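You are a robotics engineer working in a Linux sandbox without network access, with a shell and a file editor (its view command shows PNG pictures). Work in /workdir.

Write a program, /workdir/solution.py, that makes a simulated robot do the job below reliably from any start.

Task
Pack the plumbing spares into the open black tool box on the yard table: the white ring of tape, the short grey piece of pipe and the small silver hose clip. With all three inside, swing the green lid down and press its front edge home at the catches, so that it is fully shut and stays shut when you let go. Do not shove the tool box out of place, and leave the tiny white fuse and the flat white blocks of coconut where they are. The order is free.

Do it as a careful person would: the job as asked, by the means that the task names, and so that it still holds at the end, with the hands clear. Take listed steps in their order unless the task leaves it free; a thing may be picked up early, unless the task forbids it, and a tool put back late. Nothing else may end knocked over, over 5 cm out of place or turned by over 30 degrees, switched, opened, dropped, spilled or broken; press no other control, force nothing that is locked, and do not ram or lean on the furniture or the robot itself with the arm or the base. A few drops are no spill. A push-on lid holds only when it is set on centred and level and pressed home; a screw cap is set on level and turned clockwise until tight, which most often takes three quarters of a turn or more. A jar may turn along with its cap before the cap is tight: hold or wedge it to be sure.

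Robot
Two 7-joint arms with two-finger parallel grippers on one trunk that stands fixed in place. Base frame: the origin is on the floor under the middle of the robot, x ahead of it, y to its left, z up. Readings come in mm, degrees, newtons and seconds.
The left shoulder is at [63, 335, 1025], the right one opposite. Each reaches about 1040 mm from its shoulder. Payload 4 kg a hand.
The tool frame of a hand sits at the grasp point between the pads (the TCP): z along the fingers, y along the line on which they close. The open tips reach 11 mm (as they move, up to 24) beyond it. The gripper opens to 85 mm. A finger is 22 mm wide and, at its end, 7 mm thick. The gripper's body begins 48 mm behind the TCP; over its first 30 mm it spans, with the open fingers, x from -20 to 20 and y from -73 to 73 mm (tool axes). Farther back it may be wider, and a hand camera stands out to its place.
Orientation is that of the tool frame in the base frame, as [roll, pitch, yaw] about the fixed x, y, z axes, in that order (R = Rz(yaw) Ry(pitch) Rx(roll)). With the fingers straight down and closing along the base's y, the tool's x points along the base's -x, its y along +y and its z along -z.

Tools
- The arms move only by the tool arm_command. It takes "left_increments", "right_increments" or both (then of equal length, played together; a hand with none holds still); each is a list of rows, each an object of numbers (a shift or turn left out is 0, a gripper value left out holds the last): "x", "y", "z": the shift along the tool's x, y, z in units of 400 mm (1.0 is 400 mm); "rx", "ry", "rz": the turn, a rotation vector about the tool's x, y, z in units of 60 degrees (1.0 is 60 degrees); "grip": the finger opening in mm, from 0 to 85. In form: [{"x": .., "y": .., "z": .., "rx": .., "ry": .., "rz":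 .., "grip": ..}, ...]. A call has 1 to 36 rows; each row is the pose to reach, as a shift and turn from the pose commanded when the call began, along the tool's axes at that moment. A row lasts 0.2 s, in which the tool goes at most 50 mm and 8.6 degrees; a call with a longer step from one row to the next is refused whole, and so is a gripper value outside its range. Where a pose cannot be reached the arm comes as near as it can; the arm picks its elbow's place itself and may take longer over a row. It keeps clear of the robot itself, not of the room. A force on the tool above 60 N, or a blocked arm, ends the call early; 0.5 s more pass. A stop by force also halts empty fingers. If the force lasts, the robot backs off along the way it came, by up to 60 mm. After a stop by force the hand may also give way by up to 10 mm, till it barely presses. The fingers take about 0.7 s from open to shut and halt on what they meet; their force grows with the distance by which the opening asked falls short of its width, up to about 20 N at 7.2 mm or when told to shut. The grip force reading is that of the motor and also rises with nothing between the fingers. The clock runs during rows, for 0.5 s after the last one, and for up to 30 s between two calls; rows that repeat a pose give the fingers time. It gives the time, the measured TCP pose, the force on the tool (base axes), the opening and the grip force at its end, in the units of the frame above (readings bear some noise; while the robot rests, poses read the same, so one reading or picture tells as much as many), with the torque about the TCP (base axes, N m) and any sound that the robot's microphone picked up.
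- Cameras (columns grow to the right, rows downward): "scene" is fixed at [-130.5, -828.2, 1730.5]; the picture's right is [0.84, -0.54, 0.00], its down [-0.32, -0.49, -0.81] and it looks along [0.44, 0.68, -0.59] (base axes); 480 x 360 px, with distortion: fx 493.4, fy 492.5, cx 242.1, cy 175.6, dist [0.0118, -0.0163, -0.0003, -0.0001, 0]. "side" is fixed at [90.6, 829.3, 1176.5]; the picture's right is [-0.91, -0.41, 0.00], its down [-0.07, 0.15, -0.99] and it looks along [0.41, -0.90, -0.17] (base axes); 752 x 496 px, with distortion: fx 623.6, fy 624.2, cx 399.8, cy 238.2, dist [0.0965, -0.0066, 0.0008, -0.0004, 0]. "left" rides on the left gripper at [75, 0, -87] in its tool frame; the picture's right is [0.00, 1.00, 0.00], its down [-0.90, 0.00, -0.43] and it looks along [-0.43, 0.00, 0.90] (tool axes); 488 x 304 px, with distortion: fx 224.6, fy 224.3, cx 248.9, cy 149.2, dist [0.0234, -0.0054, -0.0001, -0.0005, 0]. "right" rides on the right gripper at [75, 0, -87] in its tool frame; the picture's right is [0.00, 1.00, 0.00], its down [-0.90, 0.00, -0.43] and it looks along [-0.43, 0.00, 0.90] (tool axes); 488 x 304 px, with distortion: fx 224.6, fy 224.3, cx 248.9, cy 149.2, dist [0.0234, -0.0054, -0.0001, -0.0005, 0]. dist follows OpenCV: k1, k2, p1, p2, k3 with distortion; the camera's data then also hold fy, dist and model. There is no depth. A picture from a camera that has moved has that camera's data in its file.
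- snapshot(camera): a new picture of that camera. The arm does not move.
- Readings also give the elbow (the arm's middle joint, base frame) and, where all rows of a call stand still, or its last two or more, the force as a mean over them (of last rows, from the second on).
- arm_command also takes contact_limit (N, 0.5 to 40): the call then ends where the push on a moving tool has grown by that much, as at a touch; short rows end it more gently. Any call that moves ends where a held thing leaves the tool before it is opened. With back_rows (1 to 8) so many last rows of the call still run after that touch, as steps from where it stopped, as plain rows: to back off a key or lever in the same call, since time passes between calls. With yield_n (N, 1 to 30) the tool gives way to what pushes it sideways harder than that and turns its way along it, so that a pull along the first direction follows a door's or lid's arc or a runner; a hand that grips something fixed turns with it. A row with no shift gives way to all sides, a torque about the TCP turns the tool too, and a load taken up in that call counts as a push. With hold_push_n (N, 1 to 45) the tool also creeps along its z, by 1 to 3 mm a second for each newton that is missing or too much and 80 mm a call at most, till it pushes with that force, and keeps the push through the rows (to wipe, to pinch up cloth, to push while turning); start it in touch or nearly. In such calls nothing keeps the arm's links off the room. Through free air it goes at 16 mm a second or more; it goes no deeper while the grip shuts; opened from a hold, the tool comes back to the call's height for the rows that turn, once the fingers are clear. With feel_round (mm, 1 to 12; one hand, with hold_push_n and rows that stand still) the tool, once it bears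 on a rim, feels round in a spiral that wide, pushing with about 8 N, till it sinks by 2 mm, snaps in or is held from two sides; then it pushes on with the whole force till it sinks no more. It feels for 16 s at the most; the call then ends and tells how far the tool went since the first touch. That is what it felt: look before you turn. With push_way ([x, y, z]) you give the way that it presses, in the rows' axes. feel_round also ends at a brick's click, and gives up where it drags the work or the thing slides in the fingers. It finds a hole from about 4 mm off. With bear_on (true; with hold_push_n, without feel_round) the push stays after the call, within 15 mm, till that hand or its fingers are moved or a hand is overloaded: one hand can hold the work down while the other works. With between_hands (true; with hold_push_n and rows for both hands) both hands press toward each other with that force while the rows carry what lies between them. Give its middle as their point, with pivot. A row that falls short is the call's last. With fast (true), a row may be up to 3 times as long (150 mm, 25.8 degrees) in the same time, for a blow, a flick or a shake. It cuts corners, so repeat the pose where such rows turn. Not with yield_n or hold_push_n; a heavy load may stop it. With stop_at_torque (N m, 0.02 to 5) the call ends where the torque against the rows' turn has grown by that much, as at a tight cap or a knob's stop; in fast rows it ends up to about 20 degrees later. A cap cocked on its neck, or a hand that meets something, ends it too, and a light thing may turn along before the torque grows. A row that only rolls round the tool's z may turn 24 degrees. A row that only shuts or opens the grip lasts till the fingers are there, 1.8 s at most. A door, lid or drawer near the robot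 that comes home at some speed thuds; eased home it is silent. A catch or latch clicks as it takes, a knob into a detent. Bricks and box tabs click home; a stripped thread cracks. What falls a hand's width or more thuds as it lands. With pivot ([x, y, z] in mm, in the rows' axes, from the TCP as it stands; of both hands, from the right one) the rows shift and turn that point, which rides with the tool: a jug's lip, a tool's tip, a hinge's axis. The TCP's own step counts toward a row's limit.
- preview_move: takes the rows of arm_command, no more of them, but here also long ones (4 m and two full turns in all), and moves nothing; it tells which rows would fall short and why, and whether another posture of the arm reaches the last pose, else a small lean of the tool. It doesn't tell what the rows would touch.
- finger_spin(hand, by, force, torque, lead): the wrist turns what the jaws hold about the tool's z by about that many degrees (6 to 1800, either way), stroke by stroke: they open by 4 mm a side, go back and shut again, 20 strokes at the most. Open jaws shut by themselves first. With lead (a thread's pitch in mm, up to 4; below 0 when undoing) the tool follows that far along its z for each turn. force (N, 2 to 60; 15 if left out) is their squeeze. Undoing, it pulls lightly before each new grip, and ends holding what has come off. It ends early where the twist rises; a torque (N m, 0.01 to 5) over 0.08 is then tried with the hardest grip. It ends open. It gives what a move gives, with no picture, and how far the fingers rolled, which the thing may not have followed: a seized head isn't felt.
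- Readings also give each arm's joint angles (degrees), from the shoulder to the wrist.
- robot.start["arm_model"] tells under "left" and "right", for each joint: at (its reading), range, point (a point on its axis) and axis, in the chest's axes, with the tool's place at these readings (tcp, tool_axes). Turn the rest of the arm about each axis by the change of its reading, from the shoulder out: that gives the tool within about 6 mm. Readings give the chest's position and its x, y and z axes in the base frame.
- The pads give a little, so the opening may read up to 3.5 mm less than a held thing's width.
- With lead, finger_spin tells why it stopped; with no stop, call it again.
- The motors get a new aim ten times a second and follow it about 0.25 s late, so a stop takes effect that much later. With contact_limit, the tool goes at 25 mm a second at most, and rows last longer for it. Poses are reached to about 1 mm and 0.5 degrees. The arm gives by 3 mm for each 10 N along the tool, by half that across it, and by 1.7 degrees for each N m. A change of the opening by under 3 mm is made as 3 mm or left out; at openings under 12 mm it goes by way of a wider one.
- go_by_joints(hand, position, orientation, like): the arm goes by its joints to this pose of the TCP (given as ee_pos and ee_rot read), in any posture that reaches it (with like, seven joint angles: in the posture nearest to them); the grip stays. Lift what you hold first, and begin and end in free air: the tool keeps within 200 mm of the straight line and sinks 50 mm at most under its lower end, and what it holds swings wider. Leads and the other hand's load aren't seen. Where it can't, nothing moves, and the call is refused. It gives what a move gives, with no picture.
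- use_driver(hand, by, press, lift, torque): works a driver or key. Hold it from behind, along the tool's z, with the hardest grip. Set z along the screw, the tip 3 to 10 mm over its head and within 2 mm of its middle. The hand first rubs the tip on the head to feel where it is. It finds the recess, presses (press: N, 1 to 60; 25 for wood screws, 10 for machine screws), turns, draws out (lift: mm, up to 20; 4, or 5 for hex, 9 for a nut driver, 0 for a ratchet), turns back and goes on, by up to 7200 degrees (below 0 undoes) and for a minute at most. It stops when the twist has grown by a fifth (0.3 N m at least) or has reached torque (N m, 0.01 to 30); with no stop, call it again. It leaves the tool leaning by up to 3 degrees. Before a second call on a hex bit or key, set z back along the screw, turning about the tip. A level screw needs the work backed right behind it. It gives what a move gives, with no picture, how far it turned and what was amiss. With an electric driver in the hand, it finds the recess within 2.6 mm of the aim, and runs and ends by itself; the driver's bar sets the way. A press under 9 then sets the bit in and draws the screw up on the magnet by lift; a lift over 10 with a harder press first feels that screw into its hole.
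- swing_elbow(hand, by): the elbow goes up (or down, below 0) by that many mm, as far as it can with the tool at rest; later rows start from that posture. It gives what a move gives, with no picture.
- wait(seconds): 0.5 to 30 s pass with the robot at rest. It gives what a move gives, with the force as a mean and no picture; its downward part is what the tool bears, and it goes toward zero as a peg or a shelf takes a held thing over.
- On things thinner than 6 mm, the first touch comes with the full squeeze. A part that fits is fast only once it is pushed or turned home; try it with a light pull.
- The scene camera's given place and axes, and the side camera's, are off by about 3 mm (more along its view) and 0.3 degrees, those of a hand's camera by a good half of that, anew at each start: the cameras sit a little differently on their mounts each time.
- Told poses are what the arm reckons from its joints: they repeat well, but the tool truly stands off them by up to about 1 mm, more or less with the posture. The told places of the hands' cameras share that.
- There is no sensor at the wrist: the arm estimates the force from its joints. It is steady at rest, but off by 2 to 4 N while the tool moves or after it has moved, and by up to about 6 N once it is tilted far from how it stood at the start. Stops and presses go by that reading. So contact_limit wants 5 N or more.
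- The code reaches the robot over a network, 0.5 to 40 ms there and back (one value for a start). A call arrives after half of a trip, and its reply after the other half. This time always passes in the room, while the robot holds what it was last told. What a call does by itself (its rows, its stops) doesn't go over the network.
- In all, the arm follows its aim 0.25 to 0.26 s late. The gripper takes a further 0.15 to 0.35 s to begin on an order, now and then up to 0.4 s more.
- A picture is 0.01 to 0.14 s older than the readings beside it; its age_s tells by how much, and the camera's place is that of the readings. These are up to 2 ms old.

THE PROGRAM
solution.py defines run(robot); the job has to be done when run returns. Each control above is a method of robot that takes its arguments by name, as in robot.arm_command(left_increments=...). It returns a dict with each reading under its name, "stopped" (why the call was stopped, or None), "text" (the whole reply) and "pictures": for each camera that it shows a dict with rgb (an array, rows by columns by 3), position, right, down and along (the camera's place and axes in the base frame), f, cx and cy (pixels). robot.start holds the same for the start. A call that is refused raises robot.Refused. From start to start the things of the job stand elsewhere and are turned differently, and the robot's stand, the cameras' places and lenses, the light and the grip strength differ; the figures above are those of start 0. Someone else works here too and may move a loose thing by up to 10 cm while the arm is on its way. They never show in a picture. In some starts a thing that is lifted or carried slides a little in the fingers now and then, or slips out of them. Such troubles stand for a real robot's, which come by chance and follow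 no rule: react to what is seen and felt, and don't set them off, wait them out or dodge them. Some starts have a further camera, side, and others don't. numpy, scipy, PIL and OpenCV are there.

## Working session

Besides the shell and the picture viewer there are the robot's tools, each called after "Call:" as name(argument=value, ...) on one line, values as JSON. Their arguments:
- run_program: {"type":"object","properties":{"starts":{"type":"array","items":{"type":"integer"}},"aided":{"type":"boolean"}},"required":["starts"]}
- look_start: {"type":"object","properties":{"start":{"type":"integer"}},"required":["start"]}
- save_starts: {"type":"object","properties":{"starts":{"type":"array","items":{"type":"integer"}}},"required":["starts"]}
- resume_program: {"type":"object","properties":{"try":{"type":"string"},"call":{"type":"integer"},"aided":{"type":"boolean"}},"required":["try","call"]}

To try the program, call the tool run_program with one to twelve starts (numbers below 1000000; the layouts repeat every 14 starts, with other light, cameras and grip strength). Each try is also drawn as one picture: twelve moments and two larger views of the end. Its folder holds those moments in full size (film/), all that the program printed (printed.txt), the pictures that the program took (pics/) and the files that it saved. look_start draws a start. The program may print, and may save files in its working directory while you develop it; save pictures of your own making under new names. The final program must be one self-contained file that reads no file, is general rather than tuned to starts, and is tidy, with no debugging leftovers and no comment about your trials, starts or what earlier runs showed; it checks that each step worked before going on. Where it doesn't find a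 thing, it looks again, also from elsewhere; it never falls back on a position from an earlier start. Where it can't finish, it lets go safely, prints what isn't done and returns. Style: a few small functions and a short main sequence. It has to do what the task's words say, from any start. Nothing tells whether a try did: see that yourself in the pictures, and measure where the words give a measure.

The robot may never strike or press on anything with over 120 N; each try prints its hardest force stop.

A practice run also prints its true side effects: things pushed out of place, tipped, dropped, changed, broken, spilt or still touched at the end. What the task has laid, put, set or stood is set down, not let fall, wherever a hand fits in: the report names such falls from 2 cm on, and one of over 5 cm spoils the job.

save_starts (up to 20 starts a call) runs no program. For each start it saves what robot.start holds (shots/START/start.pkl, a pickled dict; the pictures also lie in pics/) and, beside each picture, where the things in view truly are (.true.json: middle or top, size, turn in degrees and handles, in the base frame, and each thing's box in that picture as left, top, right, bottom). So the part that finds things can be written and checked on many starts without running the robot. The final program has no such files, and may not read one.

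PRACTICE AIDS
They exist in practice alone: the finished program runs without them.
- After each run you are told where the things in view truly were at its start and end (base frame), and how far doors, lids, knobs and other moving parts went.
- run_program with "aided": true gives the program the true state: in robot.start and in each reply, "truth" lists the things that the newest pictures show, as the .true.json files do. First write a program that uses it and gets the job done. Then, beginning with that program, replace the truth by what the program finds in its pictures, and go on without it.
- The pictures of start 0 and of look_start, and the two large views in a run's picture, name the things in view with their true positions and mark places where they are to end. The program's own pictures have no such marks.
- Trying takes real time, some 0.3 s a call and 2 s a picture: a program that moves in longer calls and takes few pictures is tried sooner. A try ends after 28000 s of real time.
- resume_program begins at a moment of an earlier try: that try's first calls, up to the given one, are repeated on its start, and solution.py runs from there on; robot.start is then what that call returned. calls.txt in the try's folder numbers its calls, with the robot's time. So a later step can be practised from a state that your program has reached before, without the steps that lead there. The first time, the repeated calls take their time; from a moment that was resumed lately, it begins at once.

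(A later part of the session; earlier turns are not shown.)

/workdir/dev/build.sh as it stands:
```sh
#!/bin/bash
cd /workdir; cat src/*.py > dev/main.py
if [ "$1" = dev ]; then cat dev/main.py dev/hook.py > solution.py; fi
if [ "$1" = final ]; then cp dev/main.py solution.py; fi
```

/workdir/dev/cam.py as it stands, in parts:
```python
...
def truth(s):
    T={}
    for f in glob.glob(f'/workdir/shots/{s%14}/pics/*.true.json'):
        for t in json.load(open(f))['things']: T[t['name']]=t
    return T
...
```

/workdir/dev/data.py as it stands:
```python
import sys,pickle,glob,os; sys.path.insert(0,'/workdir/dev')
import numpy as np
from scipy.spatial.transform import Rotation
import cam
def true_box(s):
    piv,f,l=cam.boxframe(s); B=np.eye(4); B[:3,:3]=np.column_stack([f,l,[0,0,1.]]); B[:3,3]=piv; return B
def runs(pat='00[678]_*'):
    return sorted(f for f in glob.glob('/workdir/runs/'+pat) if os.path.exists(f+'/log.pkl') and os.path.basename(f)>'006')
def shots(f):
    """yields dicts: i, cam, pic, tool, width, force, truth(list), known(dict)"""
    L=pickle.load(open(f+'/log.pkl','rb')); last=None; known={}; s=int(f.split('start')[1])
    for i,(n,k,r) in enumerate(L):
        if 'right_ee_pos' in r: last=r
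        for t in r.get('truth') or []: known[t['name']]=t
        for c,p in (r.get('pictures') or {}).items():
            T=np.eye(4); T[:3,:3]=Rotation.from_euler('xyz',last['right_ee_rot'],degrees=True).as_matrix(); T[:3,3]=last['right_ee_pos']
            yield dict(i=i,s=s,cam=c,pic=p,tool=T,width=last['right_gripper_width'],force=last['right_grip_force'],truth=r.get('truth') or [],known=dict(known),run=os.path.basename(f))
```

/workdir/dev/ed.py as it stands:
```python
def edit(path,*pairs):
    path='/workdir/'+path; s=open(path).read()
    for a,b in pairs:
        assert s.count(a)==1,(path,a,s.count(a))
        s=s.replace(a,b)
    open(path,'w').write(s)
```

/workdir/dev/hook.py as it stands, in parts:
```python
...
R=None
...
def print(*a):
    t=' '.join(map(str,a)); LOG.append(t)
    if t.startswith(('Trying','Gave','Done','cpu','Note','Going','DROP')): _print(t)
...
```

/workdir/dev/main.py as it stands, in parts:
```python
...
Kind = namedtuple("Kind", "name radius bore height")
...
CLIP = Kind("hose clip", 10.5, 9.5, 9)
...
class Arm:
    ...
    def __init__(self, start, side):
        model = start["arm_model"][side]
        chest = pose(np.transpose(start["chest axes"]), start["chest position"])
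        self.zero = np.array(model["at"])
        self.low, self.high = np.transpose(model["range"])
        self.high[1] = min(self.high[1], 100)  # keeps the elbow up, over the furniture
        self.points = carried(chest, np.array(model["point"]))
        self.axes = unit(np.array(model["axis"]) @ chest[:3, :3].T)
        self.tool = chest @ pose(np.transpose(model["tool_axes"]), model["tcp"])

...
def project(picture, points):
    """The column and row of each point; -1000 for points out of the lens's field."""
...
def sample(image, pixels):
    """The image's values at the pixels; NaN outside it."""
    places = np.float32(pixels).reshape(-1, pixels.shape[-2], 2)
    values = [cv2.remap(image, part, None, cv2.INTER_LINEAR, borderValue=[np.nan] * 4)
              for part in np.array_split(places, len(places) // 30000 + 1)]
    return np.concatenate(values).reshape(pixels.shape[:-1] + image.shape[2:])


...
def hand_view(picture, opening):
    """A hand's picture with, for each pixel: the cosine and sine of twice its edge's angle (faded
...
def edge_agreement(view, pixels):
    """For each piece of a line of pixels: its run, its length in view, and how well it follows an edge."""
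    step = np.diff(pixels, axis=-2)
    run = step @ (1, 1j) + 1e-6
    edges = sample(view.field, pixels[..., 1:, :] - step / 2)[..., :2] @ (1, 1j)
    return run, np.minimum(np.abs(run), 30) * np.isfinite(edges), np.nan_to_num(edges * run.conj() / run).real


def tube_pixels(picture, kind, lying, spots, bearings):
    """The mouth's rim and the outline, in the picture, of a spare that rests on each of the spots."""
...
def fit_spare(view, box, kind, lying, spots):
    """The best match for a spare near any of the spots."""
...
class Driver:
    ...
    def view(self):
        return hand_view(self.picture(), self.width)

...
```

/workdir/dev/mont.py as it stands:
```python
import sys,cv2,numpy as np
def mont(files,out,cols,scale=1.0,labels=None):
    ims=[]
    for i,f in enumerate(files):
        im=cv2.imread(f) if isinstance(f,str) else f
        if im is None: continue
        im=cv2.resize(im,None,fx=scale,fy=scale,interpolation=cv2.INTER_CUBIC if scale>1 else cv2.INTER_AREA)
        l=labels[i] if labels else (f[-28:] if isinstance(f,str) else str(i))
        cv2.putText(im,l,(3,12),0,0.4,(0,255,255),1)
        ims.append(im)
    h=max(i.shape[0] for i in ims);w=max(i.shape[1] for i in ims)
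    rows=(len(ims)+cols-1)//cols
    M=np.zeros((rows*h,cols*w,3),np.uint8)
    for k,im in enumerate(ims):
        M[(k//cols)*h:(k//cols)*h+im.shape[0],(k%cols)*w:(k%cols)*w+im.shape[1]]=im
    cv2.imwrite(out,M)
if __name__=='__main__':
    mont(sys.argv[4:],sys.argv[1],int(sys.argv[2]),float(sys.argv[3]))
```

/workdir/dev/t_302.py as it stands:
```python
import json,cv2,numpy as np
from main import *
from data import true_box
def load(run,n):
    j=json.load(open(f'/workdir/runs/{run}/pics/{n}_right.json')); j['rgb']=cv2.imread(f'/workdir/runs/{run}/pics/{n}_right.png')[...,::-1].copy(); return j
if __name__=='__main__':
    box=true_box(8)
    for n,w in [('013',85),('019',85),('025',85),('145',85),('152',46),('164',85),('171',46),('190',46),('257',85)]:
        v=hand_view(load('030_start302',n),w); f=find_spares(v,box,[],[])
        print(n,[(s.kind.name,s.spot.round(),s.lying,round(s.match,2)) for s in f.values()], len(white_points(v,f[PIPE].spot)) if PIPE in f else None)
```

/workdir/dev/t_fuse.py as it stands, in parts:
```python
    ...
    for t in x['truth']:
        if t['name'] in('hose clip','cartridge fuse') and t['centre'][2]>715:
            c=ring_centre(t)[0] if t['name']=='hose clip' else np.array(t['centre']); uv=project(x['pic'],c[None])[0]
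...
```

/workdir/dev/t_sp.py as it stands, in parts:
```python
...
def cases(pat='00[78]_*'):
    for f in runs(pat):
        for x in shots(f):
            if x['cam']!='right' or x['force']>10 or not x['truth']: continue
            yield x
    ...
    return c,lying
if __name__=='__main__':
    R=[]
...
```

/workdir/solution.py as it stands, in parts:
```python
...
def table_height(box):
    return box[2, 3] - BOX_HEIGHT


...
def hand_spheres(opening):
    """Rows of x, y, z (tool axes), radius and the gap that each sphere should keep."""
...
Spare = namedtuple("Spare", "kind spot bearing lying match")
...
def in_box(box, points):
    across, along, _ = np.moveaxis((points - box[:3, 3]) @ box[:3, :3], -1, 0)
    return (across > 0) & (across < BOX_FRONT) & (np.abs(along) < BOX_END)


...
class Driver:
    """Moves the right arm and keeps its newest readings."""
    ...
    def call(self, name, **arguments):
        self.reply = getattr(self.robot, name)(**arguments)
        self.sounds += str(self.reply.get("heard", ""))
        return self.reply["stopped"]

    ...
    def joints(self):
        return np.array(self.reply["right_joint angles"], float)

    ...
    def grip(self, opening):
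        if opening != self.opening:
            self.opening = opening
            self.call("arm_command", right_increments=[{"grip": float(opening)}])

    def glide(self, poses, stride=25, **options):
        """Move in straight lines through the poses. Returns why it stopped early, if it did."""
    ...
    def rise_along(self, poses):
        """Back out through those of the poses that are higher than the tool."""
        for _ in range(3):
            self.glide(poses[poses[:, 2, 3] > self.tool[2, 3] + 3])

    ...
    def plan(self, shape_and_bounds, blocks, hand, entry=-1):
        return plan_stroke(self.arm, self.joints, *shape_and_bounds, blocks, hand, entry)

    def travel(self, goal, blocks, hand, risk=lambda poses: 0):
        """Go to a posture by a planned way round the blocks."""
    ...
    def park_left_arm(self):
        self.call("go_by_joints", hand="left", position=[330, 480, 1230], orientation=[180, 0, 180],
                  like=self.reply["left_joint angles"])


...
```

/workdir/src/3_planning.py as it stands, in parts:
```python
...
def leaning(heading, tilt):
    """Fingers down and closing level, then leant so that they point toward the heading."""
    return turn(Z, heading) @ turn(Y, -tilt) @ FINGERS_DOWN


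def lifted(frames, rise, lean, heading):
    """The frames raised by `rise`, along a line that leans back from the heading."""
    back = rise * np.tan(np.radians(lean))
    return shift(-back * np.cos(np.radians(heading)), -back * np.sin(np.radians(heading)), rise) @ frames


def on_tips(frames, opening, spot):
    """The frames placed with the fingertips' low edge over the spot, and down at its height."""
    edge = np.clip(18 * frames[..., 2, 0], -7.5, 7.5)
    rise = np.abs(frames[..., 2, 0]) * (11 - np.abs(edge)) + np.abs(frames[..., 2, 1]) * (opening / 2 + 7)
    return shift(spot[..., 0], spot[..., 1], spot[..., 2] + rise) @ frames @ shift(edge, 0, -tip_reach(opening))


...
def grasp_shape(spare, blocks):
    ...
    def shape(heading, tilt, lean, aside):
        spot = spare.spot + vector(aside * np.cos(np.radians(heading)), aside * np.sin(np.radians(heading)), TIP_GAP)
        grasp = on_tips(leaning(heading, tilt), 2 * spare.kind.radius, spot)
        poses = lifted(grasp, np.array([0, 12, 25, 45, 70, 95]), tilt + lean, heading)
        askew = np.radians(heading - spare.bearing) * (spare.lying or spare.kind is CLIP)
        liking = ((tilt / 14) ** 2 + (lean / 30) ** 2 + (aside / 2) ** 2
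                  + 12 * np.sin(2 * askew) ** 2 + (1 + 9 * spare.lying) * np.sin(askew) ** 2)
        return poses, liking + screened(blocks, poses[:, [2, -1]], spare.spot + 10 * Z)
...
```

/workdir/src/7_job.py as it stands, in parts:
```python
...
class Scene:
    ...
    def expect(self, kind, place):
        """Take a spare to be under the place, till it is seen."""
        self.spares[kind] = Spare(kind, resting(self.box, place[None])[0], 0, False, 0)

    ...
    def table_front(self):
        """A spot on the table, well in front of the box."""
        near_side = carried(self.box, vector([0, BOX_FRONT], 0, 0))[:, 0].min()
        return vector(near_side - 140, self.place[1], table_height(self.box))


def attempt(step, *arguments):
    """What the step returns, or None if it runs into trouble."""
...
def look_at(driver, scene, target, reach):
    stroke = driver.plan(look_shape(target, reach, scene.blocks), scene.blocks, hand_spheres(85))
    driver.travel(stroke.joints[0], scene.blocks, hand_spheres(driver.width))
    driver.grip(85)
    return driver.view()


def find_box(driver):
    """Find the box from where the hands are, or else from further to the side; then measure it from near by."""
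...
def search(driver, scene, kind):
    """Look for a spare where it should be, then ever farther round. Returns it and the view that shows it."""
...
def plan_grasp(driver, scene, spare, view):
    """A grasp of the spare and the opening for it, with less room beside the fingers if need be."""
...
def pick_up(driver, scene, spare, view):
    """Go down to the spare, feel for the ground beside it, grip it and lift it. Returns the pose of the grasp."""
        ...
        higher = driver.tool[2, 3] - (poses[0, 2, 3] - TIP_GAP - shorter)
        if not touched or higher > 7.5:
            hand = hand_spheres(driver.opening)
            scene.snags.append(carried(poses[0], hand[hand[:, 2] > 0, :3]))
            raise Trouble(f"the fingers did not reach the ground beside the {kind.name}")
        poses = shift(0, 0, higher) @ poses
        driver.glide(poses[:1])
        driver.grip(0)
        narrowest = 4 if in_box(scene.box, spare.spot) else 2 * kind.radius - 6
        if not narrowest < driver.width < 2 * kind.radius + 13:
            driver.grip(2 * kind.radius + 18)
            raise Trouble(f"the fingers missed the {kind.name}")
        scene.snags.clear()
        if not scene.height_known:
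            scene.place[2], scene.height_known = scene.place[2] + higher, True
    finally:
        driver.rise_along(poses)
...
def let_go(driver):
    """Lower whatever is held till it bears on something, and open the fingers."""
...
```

View /workdir/view/m310.png

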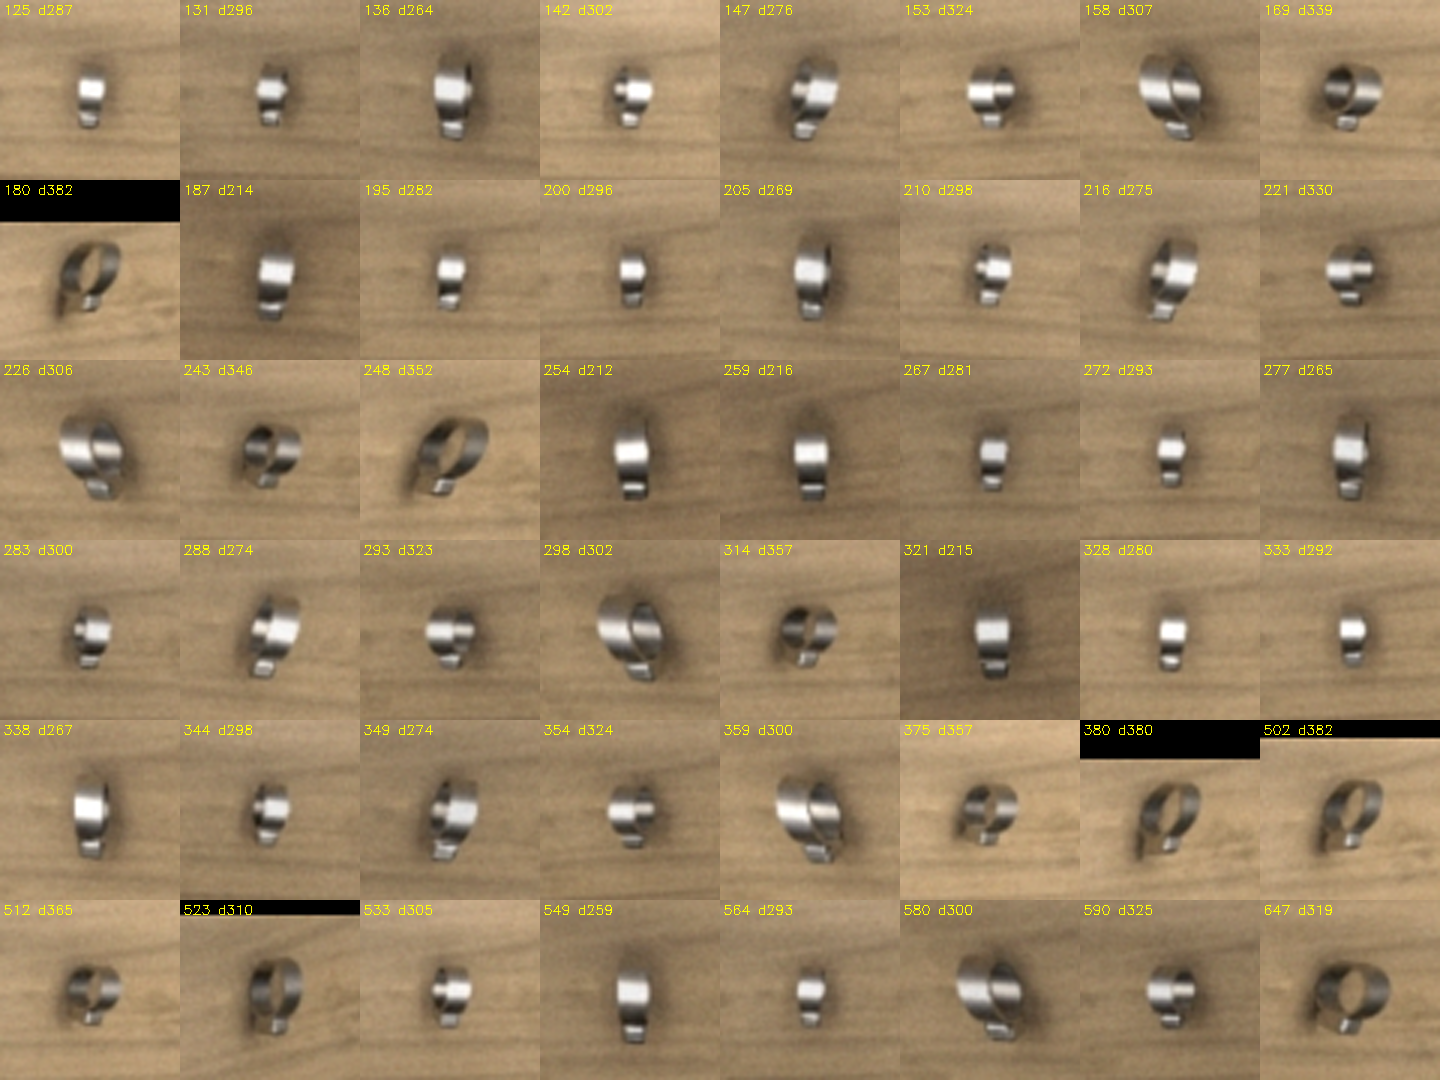

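```bash
cd /workdir/dev; cat t_sp.py; cat > t_wheel.py <<'E'
import glob,json,cv2,numpy as np,pickle
import main
from main import *
from data import true_box
from t_302 import load
np.set_printoptions(precision=2,suppress=True,linewidth=200)
box=true_box(2); c=np.array([393,90,720.])
def feats(view,kind,lying,spots,bearings):
    mouth, outline = tube_pixels(view.picture, kind, lying, spots, bearings)
    (_, mouth_seen, mouth_fit), (run, seen, fit) = edge_agreement(view, mouth), edge_agreement(view, outline)
    length = seen.sum(-1) + 1e-6
    edges = ((fit * seen).sum(-1) + (mouth_fit * mouth_seen).sum(-1) * 0.7) / (length + mouth_seen.sum(-1) * 0.7 + 4)
    uneven = (fit - ((fit * seen).sum(-1) / length)[:, None]) * seen
    lopsided = np.max([np.abs((uneven * (run / np.abs(run)) ** k).sum(-1)) for k in (1, 2)], 0) / length
    middle = outline.mean(-2, keepdims=True)
    core, inner, outer = (sample(view.field, middle + (outline - middle) * scale)[..., 2:] for scale in (0.35, 1 - 4 / kind.radius, 1 + 4.5 / kind.radius))
    tone = np.median(np.nan_to_num(inner - outer), axis=-2)
    ground = np.median(np.nan_to_num(outer[..., 0], nan=9), axis=-1)
    return np.c_[edges,lopsided,tone,np.nan_to_num(core[..., 0]).max(-1) - ground]
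def views():
    for f in sorted(glob.glob('/workdir/runs/031_start310/pics/*_right.png'),key=lambda f:int(f.split('/')[-1][:-10])):
        n=f.split('/')[-1][:-10]
        if int(n)<125: continue
        p=load('031_start310',n); u,v=project(p,c[None])[0]
        if 25<u<463 and 20<v<215: yield n,p
if __name__=='__main__':
  for n,p in views():
    v=hand_view(p,85)
    g=np.mgrid[-8:8.1:1,-6:6.1:1,60:110:6].reshape(3,-1).T; S=c+g*(1,1,0); F=feats(v,CLIP,1,S,g[:,2]); i=np.argmax(F[:,0]-0.7*F[:,1])
    flat=fit_spare(v,box,CLIP,0,c+np.mgrid[-10:11:2,-10:11:2,:1].reshape(3,-1).T)
    print(n,int(np.linalg.norm(c-p['position'])),g[i],'%.2f'%(F[i,0]-0.7*F[i,1]),F[i],'flat %.2f'%flat.match)
E
OMP_NUM_THREADS=1 python t_wheel.py
```

```text
import sys,time; sys.path.insert(0,'/workdir/dev')
from main import *
from data import *
from mont import mont
np.set_printoptions(precision=2,suppress=True,linewidth=200)
KIND={'tape roll':TAPE,'pipe socket':PIPE,'hose clip':CLIP}
def cases(pat='00[78]_*'):
    for f in runs(pat):
        for x in shots(f):
            if x['cam']!='right' or x['force']>10 or not x['truth']: continue
            yield x
def ring_centre(t):
    c=np.array(t['centre'],float); lying=45<t['tilt']<135; k=KIND[t['name']]
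    if k is CLIP and not lying: a=np.radians(t['yaw']); c[:2]-=3.3*np.array([np.cos(a),np.sin(a)])
    c[2]=724 if c[2]-(k.radius if lying else k.height/2)>721.9 else 720
    return c,lying
if __name__=='__main__':
    R=[]
    x=next(cases()); print(camera_tool(x['pic'])-x['tool'])
    for x in cases():
        p=x['pic']; F=edge_field(p,x['width'],0.8)
        for t in x['truth']:
            if t['name'] not in KIND: continue
            k=KIND[t['name']]; c,ly=ring_centre(t); uv=project(p,c[None])[0]
            if not(15<uv[0]<473 and 15<uv[1]<160): continue
            g=np.arange(-6,6.1,0.75); S=(c+vector(g[:,None],g,0)).reshape(-1,3)
            best=max(((m.max(),S[m.argmax()]-c) for b in (np.arange(0,180,10.) if ly else [0.]) for m in [spare_match(p,F,k,ly,S,np.full(len(S),b))]),key=lambda a:a[0])
            R.append((list(KIND).index(t['name']),np.linalg.norm(c-p['position']),c[2]>722,ly,best[0],*best[1][:2],x['s'],x['i']))
    R=np.array(R)
    for k in range(3):
        for box in(0,1):
            for lo,hi in((0,190),(190,270),(270,420),(420,900)):
                r=R[(R[:,0]==k)&(R[:,2]==box)&(R[:,1]>=lo)&(R[:,1]<hi)]
                if len(r): print(k,'box' if box else 'tab',lo,len(r),'score',np.percentile(r[:,4],(0,10,50,100)),'err',np.percentile(np.hypot(r[:,5],r[:,6]),(50,90,100)),[tuple(map(int,a[-2:])) for a in r[np.argsort(r[:,4])[:3]]])
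    print(R[R[:,3]==1])
125 297 [ 4.  0. 90.] 0.32 [0.41 0.13 0.14 0.26 0.61] flat 0.29
131 306 [ 4. -1. 90.] 0.34 [0.39 0.06 0.27 0.27 0.58] flat 0.26
136 275 [ 5. -1. 90.] 0.39 [0.46 0.09 0.39 0.28 0.63] flat 0.27
142 312 [ 3. -2. 66.] 0.27 [0.3  0.03 0.2  0.22 0.56] flat 0.26
147 287 [-2.  0. 72.] 0.32 [ 0.34  0.03 -0.17  0.19  0.62] flat 0.28
153 334 [ -5.   0. 108.] 0.29 [ 0.33  0.06 -0.12  0.19  0.56] flat 0.30
158 316 [-2.  0. 90.] 0.42 [ 0.45  0.05 -0.23  0.2   0.64] flat 0.29
169 348 [-1. -2. 72.] 0.43 [ 0.52  0.13 -0.44  0.12  0.25] flat 0.26
187 223 [ 4. -1. 78.] 0.46 [0.5  0.06 0.23 0.31 0.84] flat 0.21
195 293 [ 4.  0. 90.] 0.33 [0.4  0.1  0.22 0.28 0.67] flat 0.35
200 307 [ 4.  0. 90.] 0.36 [0.4  0.06 0.02 0.27 0.63] flat 0.39
205 279 [ 6. -1. 84.] 0.39 [0.45 0.08 0.12 0.3  0.56] flat 0.28
210 308 [ 5. -2. 60.] 0.28 [0.33 0.06 0.22 0.19 0.42] flat 0.30
216 285 [-2.  0. 78.] 0.38 [ 0.41  0.05 -0.26  0.21  0.59] flat 0.28
221 339 [-4.  1. 90.] 0.26 [ 0.33  0.11 -0.2   0.21  0.57] flat 0.32
226 315 [-2.  0. 84.] 0.41 [ 0.44  0.04 -0.21  0.24  0.68] flat 0.25
243 354 [-3. -1. 84.] 0.41 [ 0.48  0.11 -0.29  0.17  0.22] flat 0.26
248 361 [-1.  0. 84.] 0.61 [ 0.68  0.09 -0.31  0.1  -0.04] flat 0.66
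254 222 [ 5.  0. 90.] 0.48 [0.53 0.07 0.44 0.32 0.87] flat 0.32
259 226 [ 5.  0. 90.] 0.43 [0.5  0.1  0.32 0.33 0.86] flat 0.30
267 291 [ 3. -2. 72.] 0.34 [0.42 0.11 0.23 0.28 0.67] flat 0.37
272 304 [ 4. -1. 90.] 0.38 [0.43 0.07 0.19 0.28 0.65] flat 0.31
277 275 [ 5. -1. 90.] 0.52 [0.56 0.05 0.22 0.27 0.66] flat 0.39
283 310 [-3. -1. 78.] 0.23 [ 0.29  0.09 -0.15  0.21  0.57] flat 0.27
288 284 [-2.  0. 78.] 0.29 [ 0.35  0.08 -0.23  0.23  0.6 ] flat 0.28
293 332 [ -6.   1. 102.] 0.26 [ 0.33  0.1  -0.14  0.14  0.54] flat 0.28
298 311 [-2.  0. 84.] 0.44 [ 0.5   0.08 -0.22  0.23  0.65] flat 0.25
314 366 [-3. -2. 90.] 0.50 [ 0.55  0.08 -0.37  0.11  0.05] flat 0.44
321 225 [ 5.  0. 90.] 0.43 [0.48 0.07 0.28 0.32 0.86] flat 0.34
328 291 [ 4. -1. 78.] 0.38 [0.44 0.08 0.31 0.31 0.65] flat 0.27
333 302 [ 5.  0. 90.] 0.37 [0.45 0.1  0.07 0.29 0.56] flat 0.43
338 278 [ 5. -1. 84.] 0.51 [0.53 0.03 0.24 0.26 0.64] flat 0.29
344 308 [ 5. -2. 60.] 0.30 [0.34 0.06 0.09 0.23 0.4 ] flat 0.24
349 285 [-2. -1. 78.] 0.31 [ 0.41  0.14 -0.27  0.17  0.6 ] flat 0.28
354 333 [  2.   0. 102.] 0.26 [0.28 0.02 0.04 0.22 0.7 ] flat 0.27
359 309 [-2.  0. 84.] 0.40 [ 0.44  0.06 -0.19  0.24  0.67] flat 0.23
375 366 [ -6.  -3. 102.] 0.38 [ 0.42  0.05 -0.21  0.06 -0.1 ] flat 0.34
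502 390 [-3.  0. 90.] 0.52 [ 0.6   0.12 -0.37  0.09 -0.08] flat 0.53
512 374 [-2. -1. 78.] 0.45 [ 0.55  0.14 -0.34  0.1  -0.  ] flat 0.49
523 318 [-2.  1. 84.] 0.48 [ 0.53  0.07 -0.31  0.13 -0.04] flat 0.56
533 315 [-7. -1. 78.] 0.26 [ 0.36  0.14 -0.11  0.11  0.52] flat 0.33
549 269 [ 6.  0. 90.] 0.47 [0.52 0.06 0.33 0.29 0.64] flat 0.40
564 303 [ 4.  0. 90.] 0.28 [0.36 0.12 0.22 0.27 0.61] flat 0.37
580 309 [-2.  0. 84.] 0.42 [ 0.46  0.06 -0.28  0.21  0.64] flat 0.25
590 334 [-3.  0. 96.] 0.27 [ 0.32  0.07 -0.09  0.23  0.64] flat 0.30
647 326 [-2.  0. 78.] 0.59 [ 0.68  0.12 -0.32  0.06  0.01] flat 0.56
657 225 [ 5.  0. 90.] 0.45 [0.49 0.06 0.38 0.32 0.87] flat 0.24
670 371 [-3. -1. 90.] 0.51 [ 0.56  0.06 -0.3   0.12 -0.06] flat 0.52
676 229 [ 5.  0. 90.] 0.52 [0.58 0.08 0.21 0.31 0.83] flat 0.24
683 292 [ 4. -2. 78.] 0.38 [0.47 0.12 0.16 0.29 0.68] flat 0.34
688 304 [ 4. -1. 90.] 0.37 [0.41 0.06 0.18 0.3  0.64] flat 0.34
693 277 [ 5. -1. 84.] 0.35 [0.41 0.07 0.24 0.3  0.6 ] flat 0.27
698 312 [ 4.  0. 60.] 0.27 [0.34 0.11 0.27 0.28 0.59] flat 0.28
703 284 [-2.  0. 78.] 0.34 [ 0.36  0.03 -0.2   0.23  0.59] flat 0.29
709 330 [-3.  0. 96.] 0.29 [ 0.35  0.08 -0.18  0.22  0.63] flat 0.35
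714 315 [-1.  0. 84.] 0.40 [ 0.44  0.06 -0.25  0.22  0.66] flat 0.25
729 356 [-3. -1. 90.] 0.47 [ 0.52  0.06 -0.25  0.17  0.3 ] flat 0.30
768 394 [-3.  0. 90.] 0.56 [ 0.63  0.11 -0.34  0.1  -0.05] flat 0.56
778 373 [-2. -1. 78.] 0.54 [ 0.59  0.08 -0.39  0.09 -0.05] flat 0.49
789 285 [-2.  0. 78.] 0.33 [ 0.36  0.03 -0.21  0.2   0.57] flat 0.30
799 308 [ 5. -2. 60.] 0.27 [0.31 0.05 0.09 0.25 0.36] flat 0.25
814 269 [ 5.  0. 90.] 0.42 [0.47 0.07 0.31 0.3  0.64] flat 0.32
830 302 [ 4.  0. 90.] 0.40 [0.45 0.07 0.23 0.28 0.65] flat 0.34
845 309 [-2.  0. 84.] 0.42 [ 0.45  0.05 -0.25  0.24  0.6 ] flat 0.26
855 333 [-2.  0. 90.] 0.32 [ 0.38  0.08 -0.14  0.21  0.7 ] flat 0.30
```

```bash
cd /workdir/dev; cat > t_fuse2.py <<'E'
from t_sp import *
from t_wheel import feats
ims=[];seen=set()
for x in cases('0[012]*'):
    p=x['pic']
    for t in x['truth']:
        if t['name']!='cartridge fuse': continue
        c=np.array(t['centre'],float); u,w=project(p,c[None])[0]; d=np.linalg.norm(c-p['position'])
        if not(25<u<463 and 20<w<200) or d>420 or (x['s'],int(d//80)) in seen: continue
        seen.add((x['s'],int(d//80))); v=hand_view(p,x['width']); c[2]=720
        g=np.mgrid[-8:8.1:2,-8:8.1:2,0:180:15].reshape(3,-1).T; F=feats(v,CLIP,1,c+g*(1,1,0),g[:,2]); i=np.argmax(F[:,0]-0.7*F[:,1])
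        if len(ims)<24: print(x['s'],int(d),'%.2f'%(F[i,0]-0.7*F[i,1]),F[i],t.get('size'))
        u,w=int(u),int(w); im=cv2.resize(np.pad(p['rgb'],((30,30),(30,30),(0,0)))[w:w+60,u:u+60,::-1],(180,180),interpolation=cv2.INTER_CUBIC); cv2.putText(im,'%d d%d'%(x['s'],d),(3,14),0,0.45,(0,255,255),1); ims.append(im)
    if len(ims)>=24: break
cv2.imwrite('/workdir/view/fuse2.png',np.vstack([np.hstack(ims[i:i+8]) for i in range(0,len(ims)//8*8,8)]))
E
OMP_NUM_THREADS=1 python t_fuse2.py
```

```text
1 388 0.75 [0.79 0.05 0.45 0.25 0.56] [11.0, 36.0, 10.0]
8 376 0.75 [0.79 0.05 0.51 0.26 0.68] [11.0, 36.0, 10.0]
14 396 0.65 [0.69 0.06 0.27 0.26 0.32] [11.0, 36.0, 10.0]
15 384 0.71 [0.77 0.09 0.52 0.17 0.65] [11.0, 36.0, 10.0]
0 403 0.62 [0.69 0.11 0.43 0.26 0.54] [11.0, 36.0, 10.0]
1 315 0.59 [0.68 0.14 0.44 0.22 0.58] [11.0, 36.0, 10.0]
6 399 0.70 [0.76 0.1  0.65 0.22 0.75] [11.0, 36.0, 10.0]
7 404 0.61 [0.72 0.15 0.52 0.29 0.58] [11.0, 36.0, 10.0]
8 409 0.73 [0.74 0.01 0.55 0.34 0.59] [11.0, 36.0, 10.0]
10 412 0.65 [0.71 0.09 0.46 0.26 0.49] [11.0, 36.0, 10.0]
11 406 0.59 [0.67 0.11 0.39 0.17 0.67] [11.0, 36.0, 10.0]
13 398 0.72 [0.77 0.07 0.53 0.25 0.65] [11.0, 36.0, 10.0]
26 369 0.67 [0.72 0.07 0.66 0.25 0.79] [11.0, 36.0, 10.0]
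38 413 0.69 [0.71 0.03 0.39 0.29 0.4 ] [11.0, 36.0, 10.0]
39 411 0.51 [0.65 0.19 0.42 0.18 0.68] [11.0, 36.0, 10.0]
9 301 0.57 [0.74 0.23 0.56 0.14 0.58] [11.0, 36.0, 10.0]
9 374 0.52 [0.62 0.15 0.47 0.18 0.52] [11.0, 36.0, 10.0]
40 383 0.57 [0.67 0.14 0.45 0.17 0.63] [11.0, 36.0, 10.0]
40 407 0.60 [0.68 0.11 0.37 0.17 0.54] [11.0, 36.0, 10.0]
40 286 0.68 [0.76 0.11 0.49 0.17 0.55] [11.0, 36.0, 10.0]
41 398 0.73 [0.77 0.06 0.54 0.26 0.8 ] [11.0, 36.0, 10.0]
42 405 0.67 [0.7  0.05 0.54 0.2  0.61] [11.0, 36.0, 10.0]
42 361 0.60 [0.69 0.12 0.45 0.25 0.65] [11.0, 36.0, 10.0]
42 260 0.36 [0.49 0.18 0.33 0.23 0.59] [11.0, 36.0, 10.0]
```

View /workdir/view/fuse2.png

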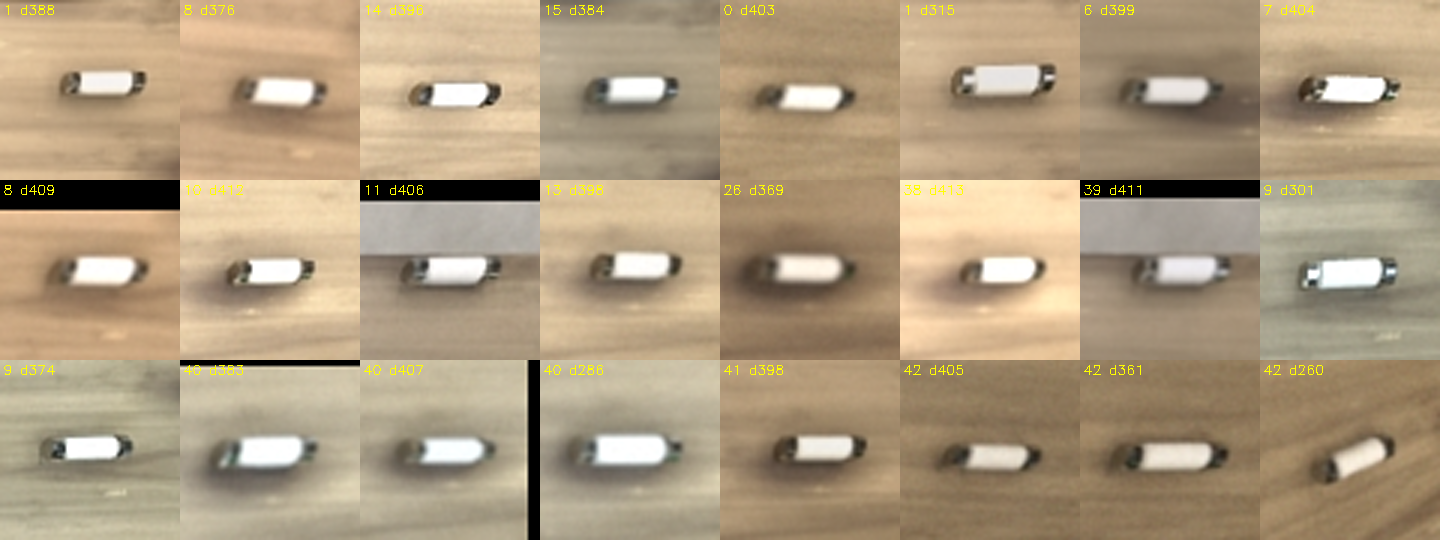

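```bash
cd /workdir/dev; cat rec.py; cat > t_wheel2.py <<'E'
from t_wheel import *
V=[(n,p,hand_view(p,85)) for n,p in views()]
g=np.mgrid[-9:9.1:1,-5:5.1:1,54:120:6].reshape(3,-1).T
for r,b,h in [(10.5,9.5,9),(12,9.5,9),(13,9.5,9),(13,12,9),(14,13,9),(13,12,8),(13,12,10)]:
    K=Kind('x',r,b,h); out=[]
    for n,p,v in V:
        F=feats(v,K,1,c+g*(1,1,0),g[:,2]); s=F[:,0]-0.7*F[:,1]; i=np.argmax(s); d=c-p['position']
        out.append((s[i],*g[i],*F[i,2:4],np.degrees(np.arctan2(abs(d[1]),-d[2]))))
    o=np.array(out)
    for lo,hi in((0,10),(10,30),(30,60)):
        a=o[(o[:,-1]>=lo)&(o[:,-1]<hi)]; print(K[1:],lo,len(a),'score',np.percentile(a[:,0],(0,25,50)),'mean',a[:,1:6].mean(0),'sd',a[:,1:6].std(0))
E
OMP_NUM_THREADS=1 python t_wheel2.py
```

```text
import pickle, numpy as np, time
class Rec:
    """logging proxy round the robot"""
    def __init__(s,robot,verbose=True):
        s._r=robot; s.start=robot.start; s.Refused=robot.Refused; s.log=[('start',{},robot.start)]; s.truth={}; s.coco={}; s.verbose=verbose; s._note(robot.start); s.n=0
    def _note(s,rep):
        for t in rep.get('truth',[]) or []:
            if t['name']=='coconut piece': s.coco[tuple(np.round(np.array(t['centre'])/20))]=t
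            else: s.truth[t['name']]=t
    def __getattr__(s,name):
        def f(**kw):
            try: rep=getattr(s._r,name)(**kw)
            except s.Refused as e:
                print('   REFUSED',name,e,{k:np.round(v).tolist() for k,v in kw.items() if k in('position','orientation','like')}); raise
            s.n+=1; s._note(rep); s.log.append((name,kw,rep))
            if 'right_ee_pos' in rep:
                ex={k:v for k,v in rep.items() if not k.startswith(('left_','right_','chest','right joints','left joints','stopped in')) and k not in('text','time','truth','pictures') and v}
                if 'changed by as much' in str(ex.get('stopped')): ex.pop('stopped')
                dev=''
                if name=='go_by_joints' and kw['hand']=='right':
                    d=np.abs(np.array(rep['right_joint angles'])-kw['like']).max()
                    if d>8: dev='JOINT DEV %.0f'%d
                if s.verbose or ex or dev: print('  [%d] %.0fs'%(s.n,rep['time']),name[:5],rep['right_ee_pos'],'F',rep['right_ft_force'],'w',rep['right_gripper_width'],dev,str(ex)[:200] if ex else '')
            return rep
        return f
    def save(s): pickle.dump(s.log,open('log.pkl','wb'))
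(10.5, 9.5, 9) 0 21 score [0.28 0.37 0.4 ] mean [ 4.48 -0.48 87.14  0.23  0.29] sd [0.66 0.66 5.44 0.1  0.02]
(10.5, 9.5, 9) 10 25 score [0.25 0.29 0.31] mean [ 1.24 -0.32 77.28 -0.01  0.23] sd [ 3.89  0.93 19.37  0.18  0.05]
(10.5, 9.5, 9) 30 19 score [0.38 0.42 0.45] mean [-2.37 -0.58 85.26 -0.3   0.14] sd [1.09 0.94 6.33 0.06 0.06]
(12, 9.5, 9) 0 21 score [0.26 0.36 0.39] mean [ 3.33 -0.43 86.57  0.18  0.27] sd [0.71 0.66 5.42 0.08 0.02]
(12, 9.5, 9) 10 25 score [0.32 0.34 0.35] mean [ 2.12 -0.48 78.48 -0.04  0.2 ] sd [ 2.6   1.6  22.12  0.16  0.05]
(12, 9.5, 9) 30 19 score [0.4  0.43 0.45] mean [-0.68 -1.63 84.63 -0.29  0.11] sd [ 2.77  2.54 12.75  0.07  0.05]
(13, 9.5, 9) 0 21 score [0.25 0.36 0.4 ] mean [ 2.43 -0.14 86.29  0.04  0.22] sd [1.94 0.64 8.38 0.09 0.05]
(13, 9.5, 9) 10 25 score [0.32 0.37 0.4 ] mean [ 0.6  -0.32 83.28 -0.17  0.15] sd [ 1.02  2.41 15.77  0.09  0.03]
(13, 9.5, 9) 30 19 score [0.46 0.52 0.54] mean [ 0.05 -2.05 84.63 -0.34  0.06] sd [ 0.94  3.71 11.66  0.04  0.03]
(13, 12, 9) 0 21 score [0.23 0.33 0.37] mean [ 2.   -0.1  85.71  0.02  0.21] sd [2.49 0.61 8.1  0.1  0.05]
(13, 12, 9) 10 25 score [0.32 0.39 0.41] mean [ 0.72 -0.36 84.   -0.16  0.15] sd [ 0.96  2.46 12.81  0.08  0.03]
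(13, 12, 9) 30 19 score [0.49 0.54 0.57] mean [ 0.53 -2.21 83.05 -0.33  0.07] sd [ 0.99  3.68 10.71  0.04  0.05]
(14, 13, 9) 0 21 score [0.25 0.32 0.36] mean [ 1.38  0.1  82.57 -0.06  0.17] sd [2.21 0.81 4.87 0.08 0.03]
(14, 13, 9) 10 25 score [0.35 0.44 0.47] mean [ 0.44 -0.16 86.16 -0.2   0.1 ] sd [ 0.64  3.02 10.98  0.05  0.03]
(14, 13, 9) 30 19 score [0.44 0.52 0.57] mean [ 0.32 -2.05 82.11 -0.32  0.05] sd [ 0.8   4.35 10.12  0.04  0.03]
(13, 12, 8) 0 21 score [0.16 0.22 0.27] mean [ 1.62 -0.19 86.86  0.01  0.19] sd [ 3.15  0.91 14.18  0.11  0.07]
(13, 12, 8) 10 25 score [0.26 0.34 0.36] mean [ 1.28 -0.4  82.56 -0.13  0.16] sd [ 1.46  2.24 18.77  0.11  0.03]
(13, 12, 8) 30 19 score [0.45 0.5  0.55] mean [ 0.11 -2.21 82.74 -0.32  0.07] sd [ 1.52  3.68 10.04  0.04  0.04]
(13, 12, 10) 0 21 score [0.35 0.41 0.45] mean [ 2.67 -0.14 83.43  0.01  0.22] sd [1.86 0.47 2.56 0.07 0.03]
(13, 12, 10) 10 25 score [0.38 0.43 0.45] mean [ 0.84 -0.28 85.44 -0.18  0.13] sd [ 0.88  2.6  13.71  0.07  0.03]
(13, 12, 10) 30 19 score [0.51 0.56 0.58] mean [ 0.47 -2.26 84.   -0.34  0.07] sd [ 0.75  3.82 10.12  0.04  0.04]
```

```bash
cd /workdir/dev; python - <<'E'
from ed import edit
edit('src/3_planning.py',
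('''        askew = np.radians(heading - spare.bearing) * (spare.lying or spare.kind is CLIP)
''','''        long_way = spare.bearing + 90 * (spare.lying and spare.kind is CLIP)
        askew = np.radians(heading - long_way) * (spare.lying or spare.kind is CLIP)
'''))
edit('src/7_job.py',
('narrowest = 4 if in_box(scene.box, spare.spot) else','narrowest = 4 if spare.lying or in_box(scene.box, spare.spot) else'))
E
cat > wheel_hook.py <<'E'

# ---- dev: stand the clip on its band, take pictures
def stand_up(d,sc):
    global grasp_shape
    gs=grasp_shape
    def steep(sp_,b):
        f,bd=gs(sp_,b); bd=list(bd); bd[1]=(43,45); return f,bd
    grasp_shape=steep
    try: s,v=search(d,sc,CLIP); g=pick_up(d,sc,s,v)
    finally: grasp_shape=gs
    others=np.array([t['centre'] for n,t in R.truth.items() if n in('tape roll','pipe socket')]+[t['centre'] for t in R.coco.values()])
    c=sc.table_front()+IR.uniform((-30,-130,0),(50,130,0),(60,3)); c=c[c[:,1]>-100]; c=c[np.argmax(np.minimum(np.linalg.norm((c[:,None]-others)[...,:2],axis=-1).min(1),70))]
    want=IR.uniform(-180,180); hand=hand_spheres(40)
    def shape(h,t): return lifted(on_tips(leaning(h,t),21,c+2*Z+0*h[...,None]),np.array([0,20,50,90]),0,h),2*np.sin(np.radians(h-want))**2
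    st=d.plan((shape,[(-180,180),(-47,-45)]),sc.blocks,hand); d.travel(st.joints[-1],sc.blocks,hand); d.glide(st.poses[-2:0:-1]); d.glide([st.poses[0]],stride=3,contact_limit=6)
    d.grip(30); d.grip(50); d.rise_along(st.poses); d.call('wait',seconds=2); return c
def tour(d,sc,c,n):
    for i in range(n):
        attempt(look_at,d,sc,c+IR.uniform(-1,1,3)*(50,110,0)*(i>1),(290,230)[i%2])
def true_wheel():
    t=R.truth['hose clip']; print('Note clip',{k:t[k] for k in t if k in('centre','tilt','yaw','axis','size')}); return t
def _run(robot):
    d=Driver(robot); d.park_left_arm(); sc=find_box(d)
    for i in range(3):
        c=attempt(stand_up,d,sc)
        if c is None: let_go(d); continue
        sc.expect(CLIP,c); v=look_at(d,sc,c,290); t=true_wheel()
        if 45<t['tilt']<135: break
    else: return
    c=np.r_[t['centre'][:2],table_height(sc.box)]; tour(d,sc,c,6)
    a=np.array(t['axis']); s=Spare(CLIP,c,np.degrees(np.arctan2(a[1],a[0])),1,1)
    st,op=plan_grasp(d,sc,s,v); d.grip(op); d.travel(st.joints[-1],sc.blocks,hand_spheres(op)); d.view(); d.glide(st.poses[:1:-1],stride=10); d.view()
    d.glide([st.poses[1],st.poses[0]],stride=3,contact_limit=6); d.grip(0); print('Note width',d.width); d.rise_along(st.poses)
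    attempt(put_in_box,d,sc,CLIP,st.poses[0]); c=sc.spares[CLIP].spot; look_at(d,sc,c,290); t=true_wheel()
    if 45<t['tilt']<135: tour(d,sc,c,4)
E
python - <<'E'
import pickle
L=pickle.load(open('/workdir/runs/029_start75/log.pkl','rb'))
for n,k,r in L[:40]:
    for t in r.get('truth') or []:
        if t['name']=='hose clip': print(t); raise SystemExit
E
bash build.sh dev; cat wheel_hook.py >> ../solution.py
```

```text
Traceback (most recent call last):
  File "<stdin>", line 2, in <module>
FileNotFoundError: [Errno 2] No such file or directory: '/workdir/runs/029_start75/log.pkl'
```

```bash
cd /workdir/dev; python - <<'E'
import pickle,glob
for f in sorted(glob.glob('/workdir/runs/02[5-8]*/log.pkl'))[-4:]:
    L=pickle.load(open(f,'rb')); seen=set()
    for n,k,r in L:
        for t in r.get('truth') or []:
            if t['name'] in('hose clip','pipe socket') and (t['name'],round(t['tilt']/90)) not in seen: print(t); seen.add((t['name'],round(t['tilt']/90)))
E
```

```text
(no output)
```

```bash
cd /workdir; ls runs/*/log.pkl | wc -l; ls runs/*/log.pkl | tail -3; ls runs/027_start16; df -h . | tail -1; python - <<'E'
import pickle,glob
for f in sorted(glob.glob('/workdir/runs/*/log.pkl'))[-2:]:
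    L=pickle.load(open(f,'rb')); seen=set()
    for n,k,r in L:
        for t in r.get('truth') or []:
            if t['name'] in('hose clip','pipe socket') and (t['name'],round(t['tilt']/90)) not in seen: print(t); seen.add((t['name'],round(t['tilt']/90)))
E
```

```text
94
runs/024_start81/log.pkl
runs/024_start88/log.pkl
runs/024_start92/log.pkl
calls.txt
film
film.png
pics
printed.txt
solution.py
/dev/vda        252G  4.7G   77G   6% /
{'name': 'pipe socket', 'centre': [448.0, 96.0, 735.0], 'size': [28.0, 28.0, 30.0], 'yaw': -19.0, 'tilt': 0, 'foot_top_z': [720.0, 750.0]}
{'name': 'hose clip', 'centre': [463.0, 5.0, 724.0], 'size': [28.0, 21.0, 9.0], 'yaw': 18.0, 'tilt': 0, 'foot_top_z': [720.0, 729.0]}
{'name': 'pipe socket', 'centre': [688.0, 46.0, 924.0], 'size': [28.0, 28.0, 30.0], 'yaw': -67.0, 'tilt': 56, 'foot_top_z': [904.0, 944.0]}
{'name': 'hose clip', 'centre': [613.0, 233.0, 744.0], 'size': [28.0, 21.0, 9.0], 'yaw': 179.0, 'tilt': 129, 'foot_top_z': [728.0, 760.0]}
{'name': 'pipe socket', 'centre': [594.0, -130.0, 735.0], 'size': [28.0, 28.0, 30.0], 'yaw': 152.0, 'tilt': 0, 'foot_top_z': [720.0, 750.0]}
{'name': 'hose clip', 'centre': [412.0, -164.0, 724.0], 'size': [28.0, 21.0, 9.0], 'yaw': 92.0, 'tilt': 0, 'foot_top_z': [720.0, 729.0]}
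{'name': 'pipe socket', 'centre': [790.0, -103.0, 927.0], 'size': [28.0, 28.0, 30.0], 'yaw': 76.0, 'tilt': 62, 'foot_top_z': [905.0, 950.0]}
```

```bash
cd /workdir/dev; python - <<'E'
from ed import edit
edit('dev/wheel_hook.py',("a=np.array(t['axis']); s=Spare(CLIP,c,np.degrees(np.arctan2(a[1],a[0])),1,1)","s=Spare(CLIP,c,t['yaw']+90,1,1)"))
E
bash build.sh dev; cat wheel_hook.py >> ../solution.py
```

```text
(no output)
```

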